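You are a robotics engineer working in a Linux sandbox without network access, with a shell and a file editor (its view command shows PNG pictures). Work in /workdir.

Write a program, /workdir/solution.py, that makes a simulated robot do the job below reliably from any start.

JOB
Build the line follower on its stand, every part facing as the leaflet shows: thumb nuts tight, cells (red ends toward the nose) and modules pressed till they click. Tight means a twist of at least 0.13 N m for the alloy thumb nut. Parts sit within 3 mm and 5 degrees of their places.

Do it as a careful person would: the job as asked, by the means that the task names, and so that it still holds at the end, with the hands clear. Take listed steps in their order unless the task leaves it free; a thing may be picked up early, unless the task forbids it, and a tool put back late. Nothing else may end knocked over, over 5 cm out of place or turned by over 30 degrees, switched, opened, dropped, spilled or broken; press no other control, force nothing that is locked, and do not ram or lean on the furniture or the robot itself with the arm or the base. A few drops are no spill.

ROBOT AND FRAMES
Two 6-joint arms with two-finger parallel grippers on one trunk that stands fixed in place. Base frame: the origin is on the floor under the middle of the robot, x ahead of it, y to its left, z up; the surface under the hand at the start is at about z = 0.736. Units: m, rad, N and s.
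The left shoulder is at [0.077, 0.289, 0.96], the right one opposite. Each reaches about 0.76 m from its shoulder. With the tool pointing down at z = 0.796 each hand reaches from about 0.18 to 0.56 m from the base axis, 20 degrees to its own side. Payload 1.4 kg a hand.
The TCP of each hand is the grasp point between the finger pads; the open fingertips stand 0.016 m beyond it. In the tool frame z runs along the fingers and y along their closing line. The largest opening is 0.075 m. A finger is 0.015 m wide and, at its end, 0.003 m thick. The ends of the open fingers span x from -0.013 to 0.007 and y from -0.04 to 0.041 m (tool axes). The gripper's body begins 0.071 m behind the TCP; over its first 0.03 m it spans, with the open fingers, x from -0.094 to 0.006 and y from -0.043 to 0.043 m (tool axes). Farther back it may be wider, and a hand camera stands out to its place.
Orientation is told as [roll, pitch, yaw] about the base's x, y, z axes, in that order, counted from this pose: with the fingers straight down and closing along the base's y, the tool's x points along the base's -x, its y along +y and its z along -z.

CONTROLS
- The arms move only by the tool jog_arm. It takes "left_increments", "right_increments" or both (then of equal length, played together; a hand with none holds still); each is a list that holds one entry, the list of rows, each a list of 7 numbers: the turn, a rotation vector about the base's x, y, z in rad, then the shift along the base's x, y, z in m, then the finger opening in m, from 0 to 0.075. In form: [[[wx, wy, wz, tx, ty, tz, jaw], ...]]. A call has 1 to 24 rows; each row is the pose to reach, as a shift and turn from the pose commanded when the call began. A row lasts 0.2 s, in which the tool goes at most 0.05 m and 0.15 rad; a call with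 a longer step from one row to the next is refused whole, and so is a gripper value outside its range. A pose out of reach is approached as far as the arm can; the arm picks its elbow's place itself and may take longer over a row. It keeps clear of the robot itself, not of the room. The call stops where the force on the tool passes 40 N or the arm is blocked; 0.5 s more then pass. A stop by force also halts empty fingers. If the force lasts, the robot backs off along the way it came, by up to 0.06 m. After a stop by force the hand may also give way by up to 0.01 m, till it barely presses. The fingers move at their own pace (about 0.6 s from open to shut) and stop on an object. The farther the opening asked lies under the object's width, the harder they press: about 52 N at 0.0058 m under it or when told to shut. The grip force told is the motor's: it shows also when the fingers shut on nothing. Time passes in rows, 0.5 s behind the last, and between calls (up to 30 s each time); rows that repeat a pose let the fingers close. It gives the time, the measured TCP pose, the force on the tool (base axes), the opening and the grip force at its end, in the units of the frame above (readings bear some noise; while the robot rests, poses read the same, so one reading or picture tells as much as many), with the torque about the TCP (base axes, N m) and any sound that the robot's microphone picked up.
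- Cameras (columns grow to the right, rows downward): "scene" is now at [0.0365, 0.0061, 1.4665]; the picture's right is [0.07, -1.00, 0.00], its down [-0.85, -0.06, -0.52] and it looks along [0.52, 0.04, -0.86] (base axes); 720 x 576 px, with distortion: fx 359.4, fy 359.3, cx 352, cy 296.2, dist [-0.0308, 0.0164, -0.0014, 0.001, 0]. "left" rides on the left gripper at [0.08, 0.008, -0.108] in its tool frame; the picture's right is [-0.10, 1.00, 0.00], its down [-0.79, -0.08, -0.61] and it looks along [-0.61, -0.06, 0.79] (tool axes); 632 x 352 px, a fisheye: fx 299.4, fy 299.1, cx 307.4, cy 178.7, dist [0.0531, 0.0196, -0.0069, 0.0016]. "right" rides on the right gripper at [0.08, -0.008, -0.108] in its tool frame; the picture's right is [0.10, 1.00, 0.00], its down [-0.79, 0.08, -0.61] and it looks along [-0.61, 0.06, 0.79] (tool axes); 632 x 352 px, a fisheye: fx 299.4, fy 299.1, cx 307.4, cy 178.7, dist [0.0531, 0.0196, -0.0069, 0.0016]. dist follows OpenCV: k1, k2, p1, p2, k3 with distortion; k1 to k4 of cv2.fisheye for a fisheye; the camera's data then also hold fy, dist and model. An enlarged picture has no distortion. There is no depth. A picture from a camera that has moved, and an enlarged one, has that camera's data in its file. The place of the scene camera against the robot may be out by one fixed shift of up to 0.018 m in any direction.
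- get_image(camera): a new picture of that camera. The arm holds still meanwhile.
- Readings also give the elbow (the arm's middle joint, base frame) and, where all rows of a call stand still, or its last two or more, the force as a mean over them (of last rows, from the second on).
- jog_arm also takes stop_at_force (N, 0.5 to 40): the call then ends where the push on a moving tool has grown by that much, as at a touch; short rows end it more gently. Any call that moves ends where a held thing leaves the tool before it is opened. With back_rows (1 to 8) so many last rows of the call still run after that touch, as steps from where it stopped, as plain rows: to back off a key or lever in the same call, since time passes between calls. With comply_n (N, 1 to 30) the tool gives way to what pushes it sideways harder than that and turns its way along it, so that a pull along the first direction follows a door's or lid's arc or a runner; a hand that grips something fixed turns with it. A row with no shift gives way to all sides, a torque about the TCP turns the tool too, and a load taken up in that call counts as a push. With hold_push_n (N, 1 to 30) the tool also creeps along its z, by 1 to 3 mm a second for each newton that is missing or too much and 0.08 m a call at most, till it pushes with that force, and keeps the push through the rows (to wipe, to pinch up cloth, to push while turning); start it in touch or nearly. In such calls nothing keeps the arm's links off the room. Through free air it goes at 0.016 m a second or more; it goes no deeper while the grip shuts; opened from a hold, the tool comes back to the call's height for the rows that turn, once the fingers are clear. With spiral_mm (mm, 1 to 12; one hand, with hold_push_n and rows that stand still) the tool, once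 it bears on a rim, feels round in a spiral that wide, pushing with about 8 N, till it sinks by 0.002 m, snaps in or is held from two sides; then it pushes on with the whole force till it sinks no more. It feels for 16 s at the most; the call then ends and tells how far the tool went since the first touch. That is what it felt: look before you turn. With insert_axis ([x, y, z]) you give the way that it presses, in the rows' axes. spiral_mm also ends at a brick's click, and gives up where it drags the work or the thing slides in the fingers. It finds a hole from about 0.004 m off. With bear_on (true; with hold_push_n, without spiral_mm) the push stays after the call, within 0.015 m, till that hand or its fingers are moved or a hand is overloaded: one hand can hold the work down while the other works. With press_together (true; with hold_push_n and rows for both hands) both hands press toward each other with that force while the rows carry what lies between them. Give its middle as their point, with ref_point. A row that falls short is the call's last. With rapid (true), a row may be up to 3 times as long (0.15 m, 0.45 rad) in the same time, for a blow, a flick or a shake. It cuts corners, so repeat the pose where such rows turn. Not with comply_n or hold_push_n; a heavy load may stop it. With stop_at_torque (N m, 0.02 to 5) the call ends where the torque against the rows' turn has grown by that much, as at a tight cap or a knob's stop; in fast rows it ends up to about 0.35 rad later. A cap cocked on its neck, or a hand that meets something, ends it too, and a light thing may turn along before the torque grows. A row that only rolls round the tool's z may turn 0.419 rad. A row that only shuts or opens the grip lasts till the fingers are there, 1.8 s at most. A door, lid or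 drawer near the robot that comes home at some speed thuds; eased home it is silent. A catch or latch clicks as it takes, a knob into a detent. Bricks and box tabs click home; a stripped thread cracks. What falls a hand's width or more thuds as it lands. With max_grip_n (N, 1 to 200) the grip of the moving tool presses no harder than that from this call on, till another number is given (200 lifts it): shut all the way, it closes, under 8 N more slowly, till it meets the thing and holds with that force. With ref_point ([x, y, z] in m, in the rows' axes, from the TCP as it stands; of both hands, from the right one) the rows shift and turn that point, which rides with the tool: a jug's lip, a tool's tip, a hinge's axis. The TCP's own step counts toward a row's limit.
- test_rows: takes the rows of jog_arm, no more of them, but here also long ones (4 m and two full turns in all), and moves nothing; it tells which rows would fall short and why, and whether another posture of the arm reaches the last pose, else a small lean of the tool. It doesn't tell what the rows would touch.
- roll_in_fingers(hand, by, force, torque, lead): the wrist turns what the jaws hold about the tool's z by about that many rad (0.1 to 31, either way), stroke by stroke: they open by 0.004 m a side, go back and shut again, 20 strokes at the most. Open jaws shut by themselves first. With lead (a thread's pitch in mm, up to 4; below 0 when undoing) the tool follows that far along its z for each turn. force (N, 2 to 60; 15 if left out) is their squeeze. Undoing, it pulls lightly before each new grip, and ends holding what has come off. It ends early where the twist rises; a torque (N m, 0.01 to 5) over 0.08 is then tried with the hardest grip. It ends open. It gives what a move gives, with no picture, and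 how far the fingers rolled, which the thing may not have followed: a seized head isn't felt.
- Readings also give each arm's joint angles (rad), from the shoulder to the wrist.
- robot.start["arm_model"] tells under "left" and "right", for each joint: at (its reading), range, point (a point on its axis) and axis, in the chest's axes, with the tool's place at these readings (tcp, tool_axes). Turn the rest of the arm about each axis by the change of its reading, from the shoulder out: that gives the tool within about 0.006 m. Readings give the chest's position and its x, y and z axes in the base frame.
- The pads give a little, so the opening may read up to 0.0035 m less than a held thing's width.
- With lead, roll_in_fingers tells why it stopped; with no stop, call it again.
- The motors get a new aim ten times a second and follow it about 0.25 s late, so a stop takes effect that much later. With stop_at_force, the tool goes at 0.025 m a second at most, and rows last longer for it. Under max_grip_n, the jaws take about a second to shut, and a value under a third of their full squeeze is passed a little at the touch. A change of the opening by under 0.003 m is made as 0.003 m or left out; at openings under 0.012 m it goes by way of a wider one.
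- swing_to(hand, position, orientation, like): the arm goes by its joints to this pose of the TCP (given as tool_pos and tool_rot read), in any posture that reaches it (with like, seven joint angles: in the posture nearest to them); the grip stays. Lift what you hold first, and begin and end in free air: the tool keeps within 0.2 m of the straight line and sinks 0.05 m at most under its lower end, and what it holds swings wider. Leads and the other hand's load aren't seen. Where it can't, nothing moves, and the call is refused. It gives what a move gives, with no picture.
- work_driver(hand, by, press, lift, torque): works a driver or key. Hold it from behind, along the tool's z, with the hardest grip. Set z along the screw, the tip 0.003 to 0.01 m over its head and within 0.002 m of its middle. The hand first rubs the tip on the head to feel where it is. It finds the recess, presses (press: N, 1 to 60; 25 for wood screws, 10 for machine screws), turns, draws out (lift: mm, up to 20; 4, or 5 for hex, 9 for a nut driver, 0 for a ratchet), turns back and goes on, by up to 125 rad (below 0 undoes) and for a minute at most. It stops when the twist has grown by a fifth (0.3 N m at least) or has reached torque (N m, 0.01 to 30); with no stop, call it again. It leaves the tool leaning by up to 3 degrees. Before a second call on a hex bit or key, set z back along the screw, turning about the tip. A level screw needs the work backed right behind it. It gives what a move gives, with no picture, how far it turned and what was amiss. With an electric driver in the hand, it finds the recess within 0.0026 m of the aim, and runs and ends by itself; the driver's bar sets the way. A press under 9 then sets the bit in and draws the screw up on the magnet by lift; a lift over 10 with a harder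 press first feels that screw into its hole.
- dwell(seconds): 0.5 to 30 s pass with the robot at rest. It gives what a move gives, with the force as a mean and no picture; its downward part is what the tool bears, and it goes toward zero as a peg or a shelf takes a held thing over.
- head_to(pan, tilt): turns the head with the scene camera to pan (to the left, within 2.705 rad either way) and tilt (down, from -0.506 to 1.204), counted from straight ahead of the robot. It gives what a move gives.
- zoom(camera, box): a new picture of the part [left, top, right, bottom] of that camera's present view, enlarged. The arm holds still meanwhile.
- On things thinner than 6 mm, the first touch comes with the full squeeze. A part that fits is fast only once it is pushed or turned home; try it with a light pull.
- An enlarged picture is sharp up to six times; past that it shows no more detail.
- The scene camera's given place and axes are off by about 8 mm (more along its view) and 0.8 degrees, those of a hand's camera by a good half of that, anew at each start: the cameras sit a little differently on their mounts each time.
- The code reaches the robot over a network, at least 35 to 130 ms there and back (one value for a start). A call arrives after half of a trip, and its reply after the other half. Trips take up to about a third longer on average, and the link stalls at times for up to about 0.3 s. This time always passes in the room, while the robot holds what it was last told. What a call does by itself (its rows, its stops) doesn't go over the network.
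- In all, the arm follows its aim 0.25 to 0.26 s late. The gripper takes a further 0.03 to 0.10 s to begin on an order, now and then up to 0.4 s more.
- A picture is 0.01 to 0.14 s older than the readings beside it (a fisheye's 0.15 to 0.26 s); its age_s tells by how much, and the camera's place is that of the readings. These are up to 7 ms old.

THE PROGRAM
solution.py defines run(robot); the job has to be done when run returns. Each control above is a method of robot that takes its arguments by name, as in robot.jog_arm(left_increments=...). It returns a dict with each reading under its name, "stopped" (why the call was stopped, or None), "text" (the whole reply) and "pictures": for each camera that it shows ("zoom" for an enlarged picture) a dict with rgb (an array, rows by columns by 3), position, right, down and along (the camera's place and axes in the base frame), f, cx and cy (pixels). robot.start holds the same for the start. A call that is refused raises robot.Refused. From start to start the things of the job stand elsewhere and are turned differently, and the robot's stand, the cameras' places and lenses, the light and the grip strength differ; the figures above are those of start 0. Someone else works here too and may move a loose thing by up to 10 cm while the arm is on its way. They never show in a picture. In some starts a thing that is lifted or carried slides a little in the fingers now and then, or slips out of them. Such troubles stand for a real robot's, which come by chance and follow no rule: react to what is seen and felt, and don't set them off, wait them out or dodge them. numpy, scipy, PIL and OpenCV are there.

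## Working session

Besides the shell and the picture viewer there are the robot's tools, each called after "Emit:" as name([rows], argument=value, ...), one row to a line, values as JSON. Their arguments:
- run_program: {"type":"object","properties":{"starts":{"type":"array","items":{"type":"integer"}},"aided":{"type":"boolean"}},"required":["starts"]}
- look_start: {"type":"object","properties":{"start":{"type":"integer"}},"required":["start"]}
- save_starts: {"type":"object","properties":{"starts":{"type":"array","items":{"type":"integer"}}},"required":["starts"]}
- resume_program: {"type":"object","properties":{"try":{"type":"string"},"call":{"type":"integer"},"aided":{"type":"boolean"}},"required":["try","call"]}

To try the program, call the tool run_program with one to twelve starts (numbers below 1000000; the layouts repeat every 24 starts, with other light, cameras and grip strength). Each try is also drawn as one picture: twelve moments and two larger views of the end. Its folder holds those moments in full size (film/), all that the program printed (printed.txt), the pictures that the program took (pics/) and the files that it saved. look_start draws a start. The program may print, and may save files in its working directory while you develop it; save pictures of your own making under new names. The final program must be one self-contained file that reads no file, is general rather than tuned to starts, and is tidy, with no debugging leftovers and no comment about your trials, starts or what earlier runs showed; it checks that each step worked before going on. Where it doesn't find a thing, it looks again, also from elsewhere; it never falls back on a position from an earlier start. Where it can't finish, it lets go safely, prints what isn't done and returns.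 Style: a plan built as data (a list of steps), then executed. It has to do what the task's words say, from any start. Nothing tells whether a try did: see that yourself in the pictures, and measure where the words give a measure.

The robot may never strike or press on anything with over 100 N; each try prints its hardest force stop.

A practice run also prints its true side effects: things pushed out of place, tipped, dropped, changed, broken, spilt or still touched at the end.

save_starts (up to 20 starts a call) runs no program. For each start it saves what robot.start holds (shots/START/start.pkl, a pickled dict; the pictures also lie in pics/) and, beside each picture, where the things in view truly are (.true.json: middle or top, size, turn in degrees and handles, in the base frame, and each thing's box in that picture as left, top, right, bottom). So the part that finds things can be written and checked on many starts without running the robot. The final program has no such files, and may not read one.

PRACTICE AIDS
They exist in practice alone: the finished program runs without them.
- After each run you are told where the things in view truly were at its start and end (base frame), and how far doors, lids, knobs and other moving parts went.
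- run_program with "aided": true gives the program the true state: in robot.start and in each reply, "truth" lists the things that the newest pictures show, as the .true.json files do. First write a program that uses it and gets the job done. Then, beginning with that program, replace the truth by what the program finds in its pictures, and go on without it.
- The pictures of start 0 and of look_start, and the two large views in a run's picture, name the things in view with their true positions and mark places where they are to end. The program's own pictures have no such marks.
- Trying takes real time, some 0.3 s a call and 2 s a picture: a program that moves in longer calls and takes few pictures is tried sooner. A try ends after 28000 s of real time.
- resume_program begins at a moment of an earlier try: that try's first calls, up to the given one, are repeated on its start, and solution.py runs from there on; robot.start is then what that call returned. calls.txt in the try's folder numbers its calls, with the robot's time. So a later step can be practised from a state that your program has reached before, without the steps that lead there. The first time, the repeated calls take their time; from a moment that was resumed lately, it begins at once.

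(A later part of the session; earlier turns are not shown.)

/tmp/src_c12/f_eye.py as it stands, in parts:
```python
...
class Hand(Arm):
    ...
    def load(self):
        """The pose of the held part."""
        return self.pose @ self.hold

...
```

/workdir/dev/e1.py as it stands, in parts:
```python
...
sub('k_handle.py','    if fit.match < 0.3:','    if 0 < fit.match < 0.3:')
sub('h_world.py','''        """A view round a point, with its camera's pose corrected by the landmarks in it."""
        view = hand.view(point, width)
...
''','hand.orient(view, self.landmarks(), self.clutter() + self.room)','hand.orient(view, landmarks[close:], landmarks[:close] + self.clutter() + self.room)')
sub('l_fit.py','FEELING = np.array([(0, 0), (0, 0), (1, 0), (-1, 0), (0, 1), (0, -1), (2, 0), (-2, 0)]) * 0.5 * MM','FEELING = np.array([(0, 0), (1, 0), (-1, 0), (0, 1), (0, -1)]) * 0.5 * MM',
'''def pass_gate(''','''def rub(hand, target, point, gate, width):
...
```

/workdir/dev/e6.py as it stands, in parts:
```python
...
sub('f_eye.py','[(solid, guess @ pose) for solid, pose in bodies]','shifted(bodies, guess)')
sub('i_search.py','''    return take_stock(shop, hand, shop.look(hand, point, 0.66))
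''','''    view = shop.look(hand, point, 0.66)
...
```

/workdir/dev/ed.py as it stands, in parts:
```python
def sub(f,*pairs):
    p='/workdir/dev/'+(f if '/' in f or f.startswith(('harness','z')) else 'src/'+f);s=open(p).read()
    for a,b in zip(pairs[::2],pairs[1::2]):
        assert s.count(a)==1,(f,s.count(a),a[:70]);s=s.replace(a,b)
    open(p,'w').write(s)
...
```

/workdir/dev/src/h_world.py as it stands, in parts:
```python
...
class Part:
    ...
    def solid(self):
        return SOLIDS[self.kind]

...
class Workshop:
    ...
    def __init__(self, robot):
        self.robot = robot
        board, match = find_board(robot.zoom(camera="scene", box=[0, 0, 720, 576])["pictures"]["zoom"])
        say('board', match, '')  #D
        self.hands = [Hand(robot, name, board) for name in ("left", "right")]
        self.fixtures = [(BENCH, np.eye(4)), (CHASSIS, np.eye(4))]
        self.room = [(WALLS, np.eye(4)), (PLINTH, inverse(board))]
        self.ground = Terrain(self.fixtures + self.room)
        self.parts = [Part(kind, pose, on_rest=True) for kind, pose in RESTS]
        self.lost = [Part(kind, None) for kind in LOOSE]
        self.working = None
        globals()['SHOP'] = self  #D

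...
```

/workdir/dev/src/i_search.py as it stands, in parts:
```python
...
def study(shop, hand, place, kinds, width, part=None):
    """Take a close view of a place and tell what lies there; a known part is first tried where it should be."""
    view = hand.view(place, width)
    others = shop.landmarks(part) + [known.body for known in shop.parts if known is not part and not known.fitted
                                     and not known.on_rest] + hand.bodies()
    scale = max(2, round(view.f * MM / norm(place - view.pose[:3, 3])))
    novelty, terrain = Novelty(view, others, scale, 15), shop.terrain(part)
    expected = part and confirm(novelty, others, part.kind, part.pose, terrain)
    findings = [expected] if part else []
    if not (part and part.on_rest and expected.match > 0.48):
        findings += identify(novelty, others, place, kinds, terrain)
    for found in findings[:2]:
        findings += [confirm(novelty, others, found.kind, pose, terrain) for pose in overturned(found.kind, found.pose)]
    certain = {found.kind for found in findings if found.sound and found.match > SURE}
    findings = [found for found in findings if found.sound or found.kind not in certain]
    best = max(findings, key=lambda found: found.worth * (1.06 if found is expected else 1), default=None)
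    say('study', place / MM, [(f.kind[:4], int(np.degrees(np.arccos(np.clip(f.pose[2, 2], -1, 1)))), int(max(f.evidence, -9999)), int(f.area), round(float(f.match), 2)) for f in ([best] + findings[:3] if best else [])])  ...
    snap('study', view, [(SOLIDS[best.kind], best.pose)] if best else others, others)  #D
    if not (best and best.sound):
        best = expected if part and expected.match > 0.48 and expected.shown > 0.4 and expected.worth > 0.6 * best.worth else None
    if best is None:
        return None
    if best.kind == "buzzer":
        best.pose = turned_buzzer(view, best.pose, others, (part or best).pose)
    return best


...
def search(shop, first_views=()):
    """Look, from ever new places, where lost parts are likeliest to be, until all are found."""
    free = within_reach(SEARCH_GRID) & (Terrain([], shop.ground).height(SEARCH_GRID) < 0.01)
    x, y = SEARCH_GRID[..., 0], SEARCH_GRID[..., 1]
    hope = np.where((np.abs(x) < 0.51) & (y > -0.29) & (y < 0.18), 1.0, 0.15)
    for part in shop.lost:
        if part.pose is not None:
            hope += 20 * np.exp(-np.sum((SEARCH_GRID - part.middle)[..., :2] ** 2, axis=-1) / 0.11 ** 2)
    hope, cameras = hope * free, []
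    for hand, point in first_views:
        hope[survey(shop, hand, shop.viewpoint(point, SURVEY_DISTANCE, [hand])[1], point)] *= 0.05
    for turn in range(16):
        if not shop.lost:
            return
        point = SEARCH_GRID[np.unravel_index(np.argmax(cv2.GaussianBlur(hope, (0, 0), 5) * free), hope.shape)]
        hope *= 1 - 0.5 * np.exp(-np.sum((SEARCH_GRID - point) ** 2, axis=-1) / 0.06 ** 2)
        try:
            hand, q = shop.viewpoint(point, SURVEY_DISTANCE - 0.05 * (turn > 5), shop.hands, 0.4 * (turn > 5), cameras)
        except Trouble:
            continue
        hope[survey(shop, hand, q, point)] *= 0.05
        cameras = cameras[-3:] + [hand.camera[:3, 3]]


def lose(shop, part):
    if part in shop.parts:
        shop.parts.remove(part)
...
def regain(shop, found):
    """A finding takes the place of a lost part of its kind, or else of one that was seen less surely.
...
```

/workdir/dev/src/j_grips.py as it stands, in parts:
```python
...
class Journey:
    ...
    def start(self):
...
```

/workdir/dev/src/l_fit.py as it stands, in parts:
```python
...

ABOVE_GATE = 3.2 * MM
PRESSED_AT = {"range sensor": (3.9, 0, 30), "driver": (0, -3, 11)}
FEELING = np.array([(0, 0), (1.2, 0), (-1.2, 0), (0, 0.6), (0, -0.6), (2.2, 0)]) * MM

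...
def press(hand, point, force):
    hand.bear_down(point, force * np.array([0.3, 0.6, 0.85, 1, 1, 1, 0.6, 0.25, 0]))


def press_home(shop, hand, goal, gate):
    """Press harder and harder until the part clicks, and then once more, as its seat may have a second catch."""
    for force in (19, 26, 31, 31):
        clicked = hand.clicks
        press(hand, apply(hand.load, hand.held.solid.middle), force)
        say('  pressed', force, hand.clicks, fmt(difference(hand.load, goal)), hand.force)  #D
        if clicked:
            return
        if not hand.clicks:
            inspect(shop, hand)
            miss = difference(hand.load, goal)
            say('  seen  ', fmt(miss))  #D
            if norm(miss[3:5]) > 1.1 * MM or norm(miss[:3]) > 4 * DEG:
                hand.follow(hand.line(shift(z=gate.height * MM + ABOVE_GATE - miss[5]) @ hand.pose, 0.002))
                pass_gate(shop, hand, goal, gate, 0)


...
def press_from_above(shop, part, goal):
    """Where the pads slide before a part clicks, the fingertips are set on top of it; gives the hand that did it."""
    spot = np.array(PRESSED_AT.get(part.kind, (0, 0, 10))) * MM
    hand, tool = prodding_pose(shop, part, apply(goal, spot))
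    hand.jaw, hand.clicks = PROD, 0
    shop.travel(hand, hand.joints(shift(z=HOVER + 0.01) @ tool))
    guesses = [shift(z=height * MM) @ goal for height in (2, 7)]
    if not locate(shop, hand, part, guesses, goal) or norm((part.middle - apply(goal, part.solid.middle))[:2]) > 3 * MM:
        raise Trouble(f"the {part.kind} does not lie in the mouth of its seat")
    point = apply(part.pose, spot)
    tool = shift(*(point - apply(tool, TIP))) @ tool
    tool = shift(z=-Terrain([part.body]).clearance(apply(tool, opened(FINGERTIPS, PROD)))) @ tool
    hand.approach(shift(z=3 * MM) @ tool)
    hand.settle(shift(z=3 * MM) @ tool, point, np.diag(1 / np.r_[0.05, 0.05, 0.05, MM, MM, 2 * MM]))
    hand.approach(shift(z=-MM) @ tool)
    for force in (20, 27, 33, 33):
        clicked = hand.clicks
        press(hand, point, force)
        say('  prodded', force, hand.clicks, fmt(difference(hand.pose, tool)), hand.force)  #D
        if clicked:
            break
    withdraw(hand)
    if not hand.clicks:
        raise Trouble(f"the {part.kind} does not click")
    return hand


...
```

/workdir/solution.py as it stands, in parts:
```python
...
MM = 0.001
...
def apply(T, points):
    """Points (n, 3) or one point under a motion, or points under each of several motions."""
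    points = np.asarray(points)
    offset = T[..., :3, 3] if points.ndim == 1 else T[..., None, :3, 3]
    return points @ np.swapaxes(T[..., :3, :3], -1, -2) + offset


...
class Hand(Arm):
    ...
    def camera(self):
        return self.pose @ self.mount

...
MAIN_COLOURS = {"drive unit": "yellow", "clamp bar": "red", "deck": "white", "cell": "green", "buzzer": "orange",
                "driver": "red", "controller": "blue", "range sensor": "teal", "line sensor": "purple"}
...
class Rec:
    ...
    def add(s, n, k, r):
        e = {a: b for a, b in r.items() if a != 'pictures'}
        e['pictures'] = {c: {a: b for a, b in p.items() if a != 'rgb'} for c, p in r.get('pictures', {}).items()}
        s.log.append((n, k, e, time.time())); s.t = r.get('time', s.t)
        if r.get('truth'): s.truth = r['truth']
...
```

```bash
cd /workdir/dev; for r in 72 73 74 75 78 82 83 84 88 89 93 94; do grep -m1 -h spanner ../runs/050_start$r/log.txt | cut -c1-150; done; awk '/=== STEP 3 /,/=== STEP 4 /' ../runs/050_start84/log.txt | grep -E "stroke" | cut -c1-190 | awk 'NR%2==0' | head -14; ./T 050_start84 nut,bar 224 232
```

```text
[153 261s] spanner right 7 3 pace 1.12 along [-0.37  0.21 -0.91] tip [-1.05  0.6   5.05] 29.8
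[157 239s] spanner right 15 7 pace 1.45 along [-0.15 -0.09 -0.98] tip [0.48 0.28 4.86] 29.8
[158 249s] spanner right 15 7 pace 1.45 along [-0.15 -0.09 -0.98] tip [0.48 0.28 4.86] 29.8
[245 442s] spanner right 15 7 pace 1.45 along [-0.15 -0.09 -0.98] tip [0.48 0.28 4.86] 29.8
[178 295s] spanner right 8 3 pace 0.96 along [-0.41  0.11 -0.91] tip [-1.17  0.31  5.05] 29.8
[228 402s] spanner right 15 7 pace 1.45 along [-0.15 -0.09 -0.98] tip [0.48 0.28 4.86] 29.8
[240 441s] spanner right 13 7 pace 1.45 along [-0.12 -0.12 -0.98] tip [0.63 0.63 4.33] 29.8
[176 302s] spanner left 8 4 pace 1.45 along [-0.07  0.25 -0.97] tip [ 0.08 -0.31  4.83] 29.8
[206 369s] spanner right 15 7 pace 1.45 along [-0.12 -0.12 -0.98] tip [0.39 0.39 4.86] 29.8
[248 430s] spanner right 15 7 pace 1.45 along [-0.15 -0.09 -0.98] tip [0.48 0.28 4.86] 29.8
[172 276s] spanner left 8 4 pace 1.4 along [-0.09  0.33 -0.94] tip [-0.2   0.74  4.96] 29.8
[220 403s] spanner right 9 4 pace 1.45 along [-0.25  0.07 -0.97] tip [ 0.31 -0.08  4.83] 29.8
[188 324s]   stroke [-0.04  1.37  3.13] -0.01 7.04 4.57 gap 16.0 16.6 twist 0.04 [ 0.08  0.01  1.08 -0.2   0.05]
[193 336s]   stroke [0.48 1.5  2.09] -0.03 7.05 4.1 gap 16.8 21.4 twist 0.03 [ 0.08 -0.17  2.26 -0.1   1.49]
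[200 350s]   stroke [0.35 1.93 0.54] -0.04 7.03 3.63 gap 16.8 21.9 twist 0.06 [ 0.09 -0.2   2.96 -0.18  0.15]
[204 360s]   stroke [ 1.1   1.18 -0.19] -0.04 7.04 3.16 gap 16.0 16.3 twist 0.01 [ 0.11 -0.2   2.    0.07 -0.55]
[208 371s]   stroke [-0.49  0.88  0.13] -0.04 7.04 2.68 gap 16.6 21.2 twist 0.02 [-0.03  0.11  1.6  -0.19 -0.42]
[212 381s]   stroke [-0.15 -0.19  0.49] -0.04 7.03 2.21 gap 16.8 21.3 twist 0.04 [ 0.31 -0.23  1.79 -0.06  0.92]
[216 391s]   stroke [ 0.48  1.87 -0.4 ] -0.05 7.04 1.74 gap 16.0 15.3 twist 0.06 [ 0.08 -0.11  2.37  0.07 -0.7 ]
[220 402s]   stroke [ 0.63  1.67 -0.87] -0.04 7.04 1.27 gap 16.6 21.5 twist 0.07 [ 0.2  -0.16  2.66 -0.08 -1.39]
[225 413s]   stroke [-0.01  2.53  1.26] -0.02 7.02 0.8 gap 16.8 19.9 twist 0.01 [ 0.14  0.22 -0.3  -0.09 -1.61]
[229 424s]   stroke [-0.7   0.28 -0.32] -0.05 7.03 0.33 gap 16.0 15.8 twist 0.05 [ 0.11  0.19  1.09  0.03 -0.12]
[233 439s]   stroke [ 0.33  1.84 -0.36] -0.05 6.92 0.0 gap 16.6 40.8 twist 0.26 [-0.17 -0.25  2.46 -0.   -0.74]
[239 447s]   stroke [-0.45  0.82 -3.64] 4.17 4.37 0.0 gap 16.6 43.7 twist 0.25 [-0.5   0.25 -0.05 -0.24 -3.03]
[246 456s]   stroke [ 0.1   0.83 -2.66] 3.98 4.18 0.0 gap 16.2 38.3 twist 0.32 [ 0.1  -0.4   0.65  0.32  2.  ]
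[248 458s]   stroke [ 0.1   0.83 -2.66] 4.37 4.55 0.0 gap 16.2 38.9 twist 0.31 [-0.04 -0.18  0.88  0.23  2.06]
224 jog_arm clamp ba [113.7   0.1  52.5] y3 t0 alloy th [114.7  -0.   62.5] y21 t0
225 jog_arm clamp ba [113.6  -0.9  52.5] y2 t0 alloy th [113.6  -0.9  61.5] y-84 t0
226 jog_arm clamp ba [113.7   0.1  52.5] y3 t0 alloy th [113.6  -0.9  61.5] y-85 t0
227 jog_arm clamp ba [112.7   0.3  52.5] y0 t0 alloy th [113.6  -0.9  61.5] y168 t0
228 jog_arm clamp ba [113.7   0.1  52.5] y3 t0 alloy th [113.6  -0.9  61.5] y168 t0
229 jog_arm clamp ba [113.7   0.1  52.5] y3 t0 alloy th [113.6  -0.9  61.5] y66 t0
230 jog_arm clamp ba [113.7   0.1  52.5] y4 t0 alloy th [113.6  -0.9  61.5] y66 t0
231 jog_arm clamp ba [113.7   0.1  52.5] y3 t0 alloy th [113.6  -0.9  61.5] y-39 t0
232 jog_arm clamp ba [113.7   0.1  52.5] y4 t0 alloy th [113.7   0.1  61.5] y-39 t0
```

```bash
cd /workdir/dev; python - <<'E'
from ed import *
sub('l_fit.py', "force * np.array([0.3, 0.6, 0.85, 1, 1, 1, 0.6, 0.25, 0])", "force * np.array([0.3, 0.6, 0.85, 1, 1, 1, 1, 0.6, 0.25, 0])",
 "    for force in (19, 26, 31, 31):\n        clicked = hand.clicks\n        press(hand, apply(hand.load, hand.held.solid.middle), force)",
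 "    for force in PRESSES:\n        clicked = hand.clicks\n        press(hand, apply(hand.load, hand.held.solid.middle), force)",
 "for force in (20, 27, 33, 33):", "for force in PRESSES:",
 "ABOVE_GATE = 3.2 * MM\n", "ABOVE_GATE = 3.2 * MM\nPRESSES = (19, 26, 31, 35, 37)\n")
sub('h_world.py', "        self.working = None\n", "        self.working, self.hunches = None, []\n")
sub('i_search.py', """    if not (best and best.sound):
        best = expected""", """    if not (best and best.sound):
        shop.hunches += [best] if best and best.kind in MAIN_COLOURS and min(best.match, best.shown) > 0.52 else []
        best = expected""",
"""    hope, cameras = hope * free, []
""", """    hope, cameras, shop.hunches = hope * free, [], []
""",
"""        cameras = cameras[-3:] + [hand.camera[:3, 3]]
""", """        cameras = cameras[-3:] + [hand.camera[:3, 3]]
    for hunch in sorted(shop.hunches, key=lambda hunch: -hunch.match):
        if any(part.kind == hunch.kind for part in shop.lost):
            regain(shop, hunch)
""",
'''    """Look, from ever new places, where lost parts are likeliest to be, until all are found."""''',
'''    """Look, from ever new places, where lost parts are likeliest to be, until all are found.

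    In the end a fair sighting has to do for a sure one; every part is looked at again before it is gripped.
    """''')
E
python build.py; python -m pyflakes ../solution.py; wc ../solution.py; grep -n "#D\|say(\|snap(\|checkpoint\|keep(" ../solution.py | head; awk 'length>140' ../solution.py | wc -l;  awk 'length>120' ../solution.py | wc -l; sed -n 1,40p ../solution.py
```

```text
  2897  18350 145674 ../solution.py
4
63
import copy
import itertools
import time
from dataclasses import dataclass, field
from functools import cache, partial

import cv2
import numpy as np
from scipy.spatial import ConvexHull
from scipy.spatial.transform import Rotation

MM = 0.001
DEG = np.pi / 180
UP = np.array([0.0, 0, 1])


# ----------------------------------------------------------------------------
# Rigid motions
# ----------------------------------------------------------------------------

def rot_axis(axis, angle):
    """Turns about one of the coordinate axes; the angle may be an array."""
    i, k = (axis + 1) % 3, (axis + 2) % 3
    R = np.zeros(np.shape(angle) + (3, 3))
    R[..., axis, axis] = 1
    R[..., i, i] = R[..., k, k] = np.cos(angle)
    R[..., k, i], R[..., i, k] = np.sin(angle), -np.sin(angle)
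    return R


rot_x, rot_y, rot_z = (partial(rot_axis, axis) for axis in range(3))


def rot(vector):
    return cv2.Rodrigues(np.array(vector, float))[0]


def rot_vector(R):
    return Rotation.from_matrix(R).as_rotvec()
python3.13: No module named pyflakes
```

```bash
cd /workdir/dev; ls ../runs/050_start74 | grep -vE "^(v0|cp_|s0)" ; cat V; head -c 600 ../runs/050_start74/calls.txt; awk 'length>135' ../solution.py | cut -c1-170
```

```text
calls.txt
film
film.png
log.pkl
log.txt
pics
printed.txt
snaps.pkl
solution.py
#!/usr/bin/env python
# end state of aided runs against the nominal seats
from lib import *
KINDS = {'drive unit': 'drive unit', 'clamp bar': 'clamp bar', 'upper deck': 'deck', 'lithium cell': 'cell', 'line sensor': 'line sensor','alloy thumb nut': 'thumb nut', 'controller board': 'controller', 'driver module': 'driver', 'buzzer module': 'buzzer', 'range sensor': 'range sensor'}
for f in sorted(sum([glob.glob(f'/workdir/runs/{a}*') for a in sys.argv[1:]],[])):
    log=pickle.load(open(f+'/log.pkl','rb'));T=[e['truth'] for n,k,e,t in log if e.get('truth')]
    last=max(T[-4:][::-1],key=len);cs=[x for t in T for x in t if x['name']=='robot chassis'];c=cs[-1]
    C=frame(rot_z(c['yaw']*DEG),np.array(c['centre'])-[0,0,.0375]);P,Q,N=[],[],[]
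    for s in PLAN:
        S=frame(rot_z(s.seat[3]*DEG),np.array(s.seat[:3])*MM);S=shift(.012,0,.054)@S if s.base else S
        m=apply(S,SOLIDS[s.kind].middle);xs=[x for x in last if KINDS.get(x['name'])==s.kind]
        if xs: x=min(xs,key=lambda x:norm(x['centre']-apply(C,m)));P.append(m);Q.append(apply(inverse(C),np.array(x['centre'])));N.append((s,x))
    P,Q=np.array(P),np.array(Q);d=Q-P;ok=np.linalg.norm(d,axis=1)<.006
    a=np.polyfit(P[ok,0],d[ok,1],1)[0] if ok.sum()>5 else 0;d=Q@rot_z(a)-P;d-=np.median(d[ok],axis=0)
    o=[]
    for (s,x),e in zip(N,d):
        per=360 if s.kind in('drive unit','cell','deck','driver','controller','range sensor') else 180
        y=0 if s.kind=='thumb nut' else (x['yaw']-c['yaw']-a/DEG-s.seat[3]+per/2)%per-per/2;t=0 if s.kind in('cell','drive unit') else x.get('tilt',0)
        if norm(e)>.0015 or abs(y)>2 or t>1: o.append(f"{s.name} {np.round(e/MM,1)} y{y:.0f} t{t};")
    print(f[-11:],len(N),'chassis',np.round((np.array(c['centre'])-cs[0]['centre'])/MM),c['yaw']-cs[0]['yaw'],c.get('tilt'),*o[:6])
1 0.1 s zoom
2 2.8 s zoom
3 4.3 s jog_arm
4 4.9 s zoom
5 5.5 s zoom
6 6.5 s jog_arm
7 7.0 s zoom
8 7.8 s swing_to
9 9.6 s jog_arm
10 10.4 s swing_to
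11 13.6 s jog_arm
12 14.1 s zoom
13 16.3 s zoom
14 18.7 s zoom
15 23.4 s zoom
16 25.9 s zoom
17 29.3 s zoom
18 35.9 s jog_arm
19 36.4 s zoom
20 36.6 s zoom
21 39.5 s zoom
22 48.5 s zoom
23 51.1 s zoom
24 54.2 s zoom
25 56.0 s zoom
26 60.6 s jog_arm
27 61.0 s zoom
28 61.3 s zoom
29 65.2 s jog_arm
30 66.0 s swing_to
31 69.2 s jog_arm
32 69.7 s zoom
33 72.4 s zoom
34 76.4 s jog_arm
35 76.8 s zoom
36 79.1 s jog_arm
37 79.7 s zoom
38 85.4 s jog_arm
39             reply = self.robot.jog_arm(**{self.hand + "_increments": [[[*difference(forward(aim), forward(self.aim)).tolist(), self.jaw]] * 2]}, rapid=True)
        """The evidence for a body at the best of its shifts by some strides, that shift, its area (mm2) and the share of it that shows."""
        prior = stiffness(np.array([0.15, 0.15, 8] if level else [5, 5, 8]) * DEG, np.array([3, 3, (0.15 if level else 0.4) * bulk ** 2]) * bulk * MM)
    "buzzer": [*board_pinches(16, 16), *[Pinch(axis, (-1.9 * side, 15.1 * side), (-4, 4, 11.5, 11.5), ((0, 11.5, 8),), np.multiply(slant, side))
        return min((self.cheapest(grips, dict.fromkeys(self.hands, grips.costs), skew) for skew in skews), key=lambda start: start.cost)
        clear = ((terrain.clearance(apply(tools, fingers), 3) >= 0) & (journey.terrain.clearance(apply(stroke, fingers), 3).min(0) >= 0)
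    twists = [np.r_[0, 0, 0.5 * gate.turns[2] * DEG * np.sin(1.5 * angle), MM * np.cos(angle), MM * np.sin(angle), 0] for angle in angles]
    """Take up a part for a seat, with stops for a new grip if need be; gives the hand, the part's pose in the seat and the opening there."""
```

```bash
cd /workdir/dev; cat > tidy.py <<'E'
import ast,re,collections
s=open('../solution.py').read();t=ast.parse(s)
cnt=collections.Counter(re.findall(r'[A-Za-z_]\w*',s))
names=set()
for n in ast.walk(t):
    if isinstance(n,(ast.FunctionDef,ast.ClassDef)): names.add(n.name)
    if isinstance(n,ast.Attribute) and isinstance(n.ctx,ast.Store): names.add(n.attr)
    if isinstance(n,ast.alias): names.add(n.asname or n.name)
for n in t.body:
    if isinstance(n,ast.Assign): names|={x.id for g in n.targets for x in ast.walk(g) if isinstance(x,ast.Name)}
loaded={n.id for n in ast.walk(t) if isinstance(n,ast.Name) and isinstance(n.ctx,ast.Load)}|{n.attr for n in ast.walk(t) if isinstance(n,ast.Attribute) and isinstance(n.ctx,ast.Load)}
print('unused',sorted(n for n in names if n not in loaded))
for f in ast.walk(t):
    if isinstance(f,ast.FunctionDef):
        st={x.id for x in ast.walk(f) if isinstance(x,ast.Name) and isinstance(x.ctx,ast.Store)}|{a.arg for a in f.args.args};ld={x.id for x in ast.walk(f) if isinstance(x,ast.Name) and isinstance(x.ctx,ast.Load)}
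        if st-ld-{'_','self'}: print(f.name,st-ld-{'_','self'})
E
python tidy.py; grep -v '#D$' src/*.py | awk '{i=index($0,":"); if (length($0)-i>124) print}' | cut -c5-
```

```text
unused ['DECK_TOP', 'field']
__init__ {'match'}
look {'fit'}
e_arm.py:            reply = self.robot.swing_to(hand=self.hand, position=pose[:3, 3].tolist(), orientation=turn.tolist(), like=self.angles)
e_arm.py:            reply = self.robot.jog_arm(**{self.hand + "_increments": [[[*difference(forward(aim), forward(self.aim)).tolist(), self.jaw]] * 2]}, rapid=True)
e_arm.py:        """Make up a small twist about a point with those joints that do it most surely; tells whether the hand was free to go."""
f_eye.py:        return View(self.picture(direction, np.clip(beyond + np.arctan(width / 2 / norm(direction)), 0.2, 0.92)), self.camera)
g_sight.py:        """The middles of the patches that stand out from the bare bench, or elsewhere have one of some colours; the plainest first."""
g_sight.py:        """The evidence for a body at the best of its shifts by some strides, that shift, its area (mm2) and the share of it that shows."""
g_sight.py:    return [(k, lean @ turn) for lean in leans for k, (R, _) in enumerate(stances(kind)) for turn in headings(kind, R, 15 * DEG)]
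g_sight.py:    heights = terrain.height(place + np.multiply.outer([0.2, 0.4, 0.6] if solid.span > LONG else [0.4], COMPASS * solid.span))
g_sight.py:    """Fit a part that lies on the terrain to a picture, beginning at a guess; the larger it is, the more its size tells its height."""
g_sight.py:        prior = stiffness(np.array([0.15, 0.15, 8] if level else [5, 5, 8]) * DEG, np.array([3, 3, (0.15 if level else 0.4) * bulk ** 2]) * bulk * MM)
g_sight.py:        hidden = trace(view, others + [(SOLIDS["buzzer"], pose)], pixels)[0] < apply(inverse(view.pose), points)[:, 2] - 0.003
g_sight.py:            left, middle, right = cv2.remap(tone, pixels[None].astype(np.float32), None, cv2.INTER_LINEAR).reshape(3, -1).mean(1)
g_sight.py:    tone = cv2.remap(tones(view.smooth(1.2), view.level)[..., 0], (pixels[:, None] + rings).astype(np.float32), None, cv2.INTER_LINEAR)
g_sight.py:        gains = np.max([novelty.evidence(shade * colour)[near] for colour in colours.values() for shade in (1, 0.6)], 0).clip(0)
h_world.py:        return list(path[:1 + np.argmax(np.minimum(self.headroom(hand, path, terrain), 0.008) - 1e-4 * np.arange(len(path)))])
i_search.py:        best = expected if part and expected.match > 0.48 and expected.shown > 0.4 and expected.worth > 0.6 * best.worth else None
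i_search.py:    """Find lost parts where they last were or among what stands out in a wide view; gives the search grid's cells that it covers."""
i_search.py:    fits = [(fit_edges([view], [(part.solid, start)], others, part.middle, stiffness(1.5 * DEG, MM), (12, 6, 3), spacing=4), start)
j_grips.py:    "buzzer": [*board_pinches(16, 16), *[Pinch(axis, (-1.9 * side, 15.1 * side), (-4, 4, 11.5, 11.5), ((0, 11.5, 8),), np.multiply(slant, side))
j_grips.py:    strays = [FINGERTIPS + np.array([x, 0, z]) * 2 * MM for x, z in ((0, 0), (-1, 0), (-0.7, 0.7), (0, 1), (0.7, 0.7), (1, 0))]
j_grips.py:    body = np.minimum(body, terrain.clearance(arm_spine(hand.calibration, q), ARM_RADIUS + 5) - ARM_RADIUS * MM + 10 * leeway)
j_grips.py:            + np.where(body > 0, np.clip(1 - body / 0.01, 0, 1), np.inf) + 2 * care * (terrain.clearance(apply(tool, SIGHT_LINE)) < 0))
j_grips.py:        total = cost + price + np.where(np.minimum(tips, roots - MM) > 0.4 * MM - leeway, np.clip(1 - tips / 0.002, 0, 2), np.inf)
j_grips.py:        return 1 if pose is not self.stops[0] else 7 if self.part.kind in SOCKETS else 1.5 if self.part.kind == "drive unit" else 4
j_grips.py:            costs = np.array([[self.costs(hand, stop, tipping) + price for stop in self.stops] for tipping, price in TIPPINGS[:-1]])
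j_grips.py:            self.remaining[1:] = STOP_COST + np.min([(leaving[hand] + self.onward[hand]).min(1) for hand in self.hands], 0)[1:]
j_grips.py:            self.onward = {hand: (arriving[hand] + self.remaining[:, None]).min(0) + self.grips.costs for hand in self.hands}
j_grips.py:        return min((self.cheapest(grips, dict.fromkeys(self.hands, grips.costs), skew) for skew in skews), key=lambda start: start.cost)
j_grips.py:        """Where the hand takes the part as it holds it now (at worst, back): the pose, whether it is the goal, and how far to open."""
k_handle.py:        prior = axes @ stiffness(np.array([1, 3 * spread, 1]) * DEG, np.array([1.5 * spread, 0.5, 0.4 * spread]) * MM) @ axes.T
k_handle.py:        slid = max([(fit, pose)] + [fitted(start, start, 5, (14, 7, 4, 3)) for start in starts], key=lambda item: item[0].worth)
k_handle.py:    """The ways to set the fingertips behind a part and draw it along: for each its cost, the hand, its first pose and the way."""
k_handle.py:        tools = frame(turns, np.r_[part.middle[:2], np.interp(share, (0, 1), (outline[:, 2].min(), outline[:, 2].max()))] - soles)
k_handle.py:        clear = ((terrain.clearance(apply(tools, fingers), 3) >= 0) & (journey.terrain.clearance(apply(stroke, fingers), 3).min(0) >= 0)
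l_fit.py:    twists = [np.r_[0, 0, 0.5 * gate.turns[2] * DEG * np.sin(1.5 * angle), MM * np.cos(angle), MM * np.sin(angle), 0] for angle in angles]
l_fit.py:    costs = {hand: holds(hand, tools[None], grips, terrain, care=12)[0][0] + askew + (hand is not shop.working) for hand in shop.hands}
m_nut.py:            costs, openings = holds(hand, tools_at(nut.kind, shift(z=-TIP_ROOM) @ seat, grips), grips, terrain, rise=THREAD + TIP_ROOM)
m_nut.py:        return [aim + hand.loaded(q, self.nut.middle, wrench) for aim, q in zip(hand.aims_along(start, path)[0], [*path, path[-1]])]
n_plan.py:    """Take up a part for a seat, with stops for a new grip if need be; gives the hand, the part's pose in the seat and the opening there."""
```

```bash
cd /workdir/dev; cp -r src /tmp/src_before_tidy; grep -n "find_board" src/*.py; grep -n "def find_board" -A45 src/f_eye.py src/d_vision.py | grep -n "return\|\"\"\""; grep -n "def orient" -A32 src/f_eye.py | grep "return\|\"\"\"\|def "; grep -n "\.orient(" src/*.py | cut -c1-150
```

```text
src/f_eye.py:9:def find_board(picture):
src/h_world.py:37:        board, match = find_board(robot.zoom(camera="scene", box=[0, 0, 720, 576])["pictures"]["zoom"])
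2:src/f_eye.py-10-    """The pose of the board in the base frame, from a picture of the scene camera, and how well it fits."""
30:src/f_eye.py-38-    return frame(rot_z(np.arctan2(board[1, 0], board[0, 0])), (*board[:2, 3], BOARD_HEIGHT)), match
34:src/f_eye.py-42-    """Correct the pose of a view, given in the tool's frame, by the fingers that it shows."""
43:src/f_eye.py-51-    return max(fits, key=lambda fit: fit.match)
133:    def orient(self, view, landmarks, others, trust):
134-        """Correct a view's pose, and the arm's calibration, by things whose places are known.
137-        """
143-        def fitted(start, first):
144-            return fit_edges([view], landmarks, shifted(others, start) + self.bodies(), pivot, prior,
src/h_world.py:63:        fit = hand.orient(view, landmarks[close:], others, 8 if close else 1)
```

```bash
cd /workdir/dev; cat src/f_eye.py
```

```text
# ----------------------------------------------------------------------------
# Finding the board, and a hand with its camera
# ----------------------------------------------------------------------------

BOARD_HEIGHT = 0.75
SETTLING = 0.4


def find_board(picture):
    """The pose of the board in the base frame, from a picture of the scene camera, and how well it fits."""
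    camera = camera_pose(picture)
    ahead = frame(rot_z(-90 * DEG), (0.52, 0, BOARD_HEIGHT))
    view = View(picture, inverse(ahead) @ camera)
    bodies = [(BENCH, np.eye(4)), (CHASSIS, np.eye(4))] + [(SOLIDS[kind], pose) for kind, pose in RESTS]
    pixels = view.project(np.mgrid[-0.5:0.5:45j, -0.2:0.38:26j, 0:0:1j].reshape(3, -1).T)
    depth, colour, owner, _ = trace(view, bodies, pixels)
    points = apply(view.pose, view.rays(pixels) * depth[:, None])[owner >= 0]
    emphasis = np.array([0.35, 1, 1], np.float32)
    expected = tones(colour[owner >= 0] ** 2, 110) * emphasis
    expected -= expected.mean(0)
    image = tones(view.smooth(view.f / 200), view.level) * emphasis
    guesses = []
    for yaw in np.arange(-30, 31, 2.5) * DEG:
        places = np.mgrid[-0.3:0.3:41j, -0.15:0.15:21j, 0:0:1j].reshape(3, -1).T
        at = view.project(points @ rot_z(yaw).T + places[:, None]).astype(np.float32)
        shown = view.inside(at)[..., None]
        seen = cv2.remap(image, at, None, cv2.INTER_NEAREST)
        seen = (seen - np.sum(seen * shown, axis=1, keepdims=True) / (shown.sum(1, keepdims=True) + 1)) * shown
        score = np.sum(seen * expected, axis=(1, 2)) / np.sqrt(np.sum(seen ** 2, axis=(1, 2)) + 1e-6)
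        guesses.append((score.max(), frame(rot_z(yaw), places[score.argmax()])))
    prior = stiffness(np.array([1, 1, 5]) * DEG, 0.02)
    fits = []
    for _, guess in sorted(guesses, key=lambda item: -item[0])[:3]:
        fit = fit_edges([view], shifted(bodies, guess), [], guess[:3, 3], prior,
                        (0.03 * view.f, 0.015 * view.f, 5, 3))
        fits.append((fit.match, ahead @ fit.motion @ guess))
    match, board = max(fits, key=lambda item: item[0])
    return frame(rot_z(np.arctan2(board[1, 0], board[0, 0])), (*board[:2, 3], BOARD_HEIGHT)), match


def fit_fingers(view, opening, prior):
    """Correct the pose of a view, given in the tool's frame, by the fingers that it shows."""
    fingers, scale, fits = gripper(opening), view.f / 500, []
    for nearer in (0, 7, -7, 14, -14):
        start = shift(*(-nearer * MM * view.pose[:3, 2]))
        for _, turn in search_shift(view, [(fingers, start)], [], 50 * scale, count=2):
            fits.append(fit_edges([view], [(fingers, np.eye(4))], [], view.pose[:3, 3], prior,
                                  (24 * scale, 16 * scale, 8 * scale, 4, 3), turn @ start, spacing=4))
        if max(fit.match for fit in fits) > 0.75:
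            break
    return max(fits, key=lambda fit: fit.match)


class Hand(Arm):
    """An arm with its camera, with what it holds and with the poses in which it came to grief."""

    mishaps = ()

    def __init__(self, robot, hand, board):
        super().__init__(robot, hand, board)
        lens = robot.start["pictures"][hand]
        self.focal = np.array([[lens["f"], 0, lens["cx"]], [0, lens["fy"], lens["cy"]], [0, 0, 1]])
        self.distortion = np.array(lens["dist"], float)
        self.frame_size = np.array(lens["rgb"].shape[1::-1])
        self.told_mount = inverse(read_pose(robot.start, hand)) @ camera_pose(lens)
        self.mount = self.told_mount
        self.held, self.width, self.match = None, 0.0, 1.0
        self.hold = self.first_hold = np.eye(4)

    @property
    def load(self):
        """The pose of the held part."""
        return self.pose @ self.hold

    @property
    def empty(self):
        return self.gap < self.width - 0.0055

    def give_up(self):
        """The part that was held, with its last pose."""
        part, self.held, self.weight = self.held, None, 0.0
        part.pose = self.load
        return part

    def send(self, aims, jaws=None, **options):
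        reply = super().send(aims, jaws, **options)
        if self.held and self.empty:
            raise Trouble(f"the {self.held.kind} slipped out of the fingers")
        return reply

    @property
    def camera(self):
        return self.pose @ self.mount

    def picture(self, direction, half):
        """An enlarged picture round a direction of the camera, with this half of its angle."""
        rays = np.array([[direction[:2] / max(direction[2], 0.02), (np.tan(half), 0)]])
        middle, side = cv2.fisheye.distortPoints(rays, self.focal, self.distortion)[0]
        reach = (side[0] - self.focal[0, 2], 10)
        box = np.clip([middle - reach, middle + reach], [(0, 0), (40, 20)], self.frame_size - [(40, 20), (0, 0)])
        if not self.rested:
            time.sleep(SETTLING)
            self.rested = True
        reply = self.robot.zoom(camera=self.hand, box=box.ravel().tolist())
        keep(self, reply)  #D
        picture = reply["pictures"]["zoom"]
        self.listen(reply)
        self.take_pose(camera_pose(picture) @ inverse(self.told_mount))
        return picture

    def view(self, point, width):
        """A view of at least this width round a point."""
        direction = apply(inverse(self.camera), point)
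        beyond = max(0.0, np.arctan2(abs(direction[1]), direction[2]) - 0.52)
        return View(self.picture(direction, np.clip(beyond + np.arctan(width / 2 / norm(direction)), 0.2, 0.92)), self.camera)

    def bodies(self, tool=None):
        tool = self.pose if tool is None else tool
        return [(gripper(self.gap), tool)] + ([(self.held.solid, tool @ self.hold)] if self.held else [])

    def learn_mount(self):
        """Find where the camera sits on the hand from pictures of the fingers."""
        prior, self.calibration.sightings = stiffness(0.7 * DEG, 5 * MM), []
        for opening, half in ((OPEN, 0.5), (0.02, 0.38)):
            if abs(self.gap - opening) > 0.002:
                self.grip(opening)
            picture = self.picture(apply(inverse(self.mount), np.array([0, 0, -0.008])), half)
            fit = fit_fingers(View(picture, self.mount), self.gap, prior)
            if fit.match < 0.55:
                raise Trouble(f"the {self.hand} camera does not show its fingers")
            self.mount, prior = inverse(fit.motion) @ self.mount, fit.certainty / 4

    def orient(self, view, landmarks, others, trust):
        """Correct a view's pose, and the arm's calibration, by things whose places are known.

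        The points of an edge err together, so however many they are, they count as a few.
        """
        pivot, doubt = self.pose[:3, 3], self.calibration.doubt(self.q)
        spread = np.sqrt(np.diag(doubt))
        reach = view.f * (norm(spread[:3]) + norm(spread[3:]) / view.pose[2, 3])
        prior = np.linalg.inv(4 * doubt)

        def fitted(start, first):
            return fit_edges([view], landmarks, shifted(others, start) + self.bodies(), pivot, prior,
                             (first, 0.45 * first, 4, 3)[int(first < 12):], start, spacing=8)

        fits = [fitted(np.eye(4), np.clip(1.5 * reach, 10, 24))]
        if reach > 14 or fits[0].match < 0.55:
            variances, turns = np.linalg.eigh(doubt[:3, :3])
            steps = (doubt[:, :3] @ turns / np.sqrt(variances)).T[1:]
            rolls, guesses = np.linspace(-0.12, 0.12, 7) if reach > 0.05 * view.f else (-0.02, 0, 0.02), []
            for counts in itertools.product(*[range(-2, 3) if norm(step[:3]) > 0.03 else [0] for step in steps]):
                start = motion(counts @ steps, pivot)
                found = search_shift(view, shifted(landmarks, start), shifted(others, start) + self.bodies(),
                                     np.clip(3 * reach, 40, 80), rolls, count=3)
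                guesses += [(score, turn @ start) for score, turn in found]
            fits += [fitted(guess, 20) for _, guess in sorted(guesses, key=lambda guess: -guess[0])[:4]]
        fit = max(fits, key=lambda fit: fit.match)
        view.oriented = fit.match > 0.45 and fit.support > (12 if reach < 0.05 * view.f else 120)
        if view.oriented:
            view.pose = inverse(fit.motion) @ view.pose
            others = others + self.bodies(view.pose @ inverse(self.mount))
            fit = fit_edges([view], landmarks, others, pivot, prior / 4, (3,), spacing=6)
            scatter = (4 + fit.support / 15) * np.linalg.inv(fit.certainty)
            seen = twist_of(inverse(fit.motion) @ view.pose @ inverse(self.camera), pivot)
            view.pose = motion(doubt @ np.linalg.solve(doubt + scatter / trust, seen), pivot) @ self.camera
            self.calibration.learn(self.q, view.pose @ inverse(self.mount), scatter)
        return fit
```

```bash
cd /workdir/dev; grep -h "\] board" ../runs/04[4-9]_*/log.txt ../runs/050*/log.txt | awk '{print $4}' | sort -n | tr '\n' ' '; python - <<'E'
import glob,pickle
print({pickle.load(open(f,'rb'))['pictures']['scene']['rgb'].shape for f in glob.glob('../shots/*/start.pkl')}, len(glob.glob('../shots/*/start.pkl')))
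E
```

```text
0.47 0.47 0.5 0.5 0.58 0.58 0.6 0.6 0.6 0.61 0.61 0.61 0.63 0.63 0.63 0.66 0.66 0.67 0.67 0.68 0.68 0.68 0.69 0.69 0.69 0.69 0.69 0.7 0.72 0.73 0.73 0.73 0.73 0.73 0.74 0.74 0.74 0.74 0.75 0.76 0.76 0.76 0.77 0.78 0.78 0.8 0.82 0.83 0.84 0.84 0.84 0.84 0.84 0.84 0.85 0.85 {(576, 720, 3)} 40
```

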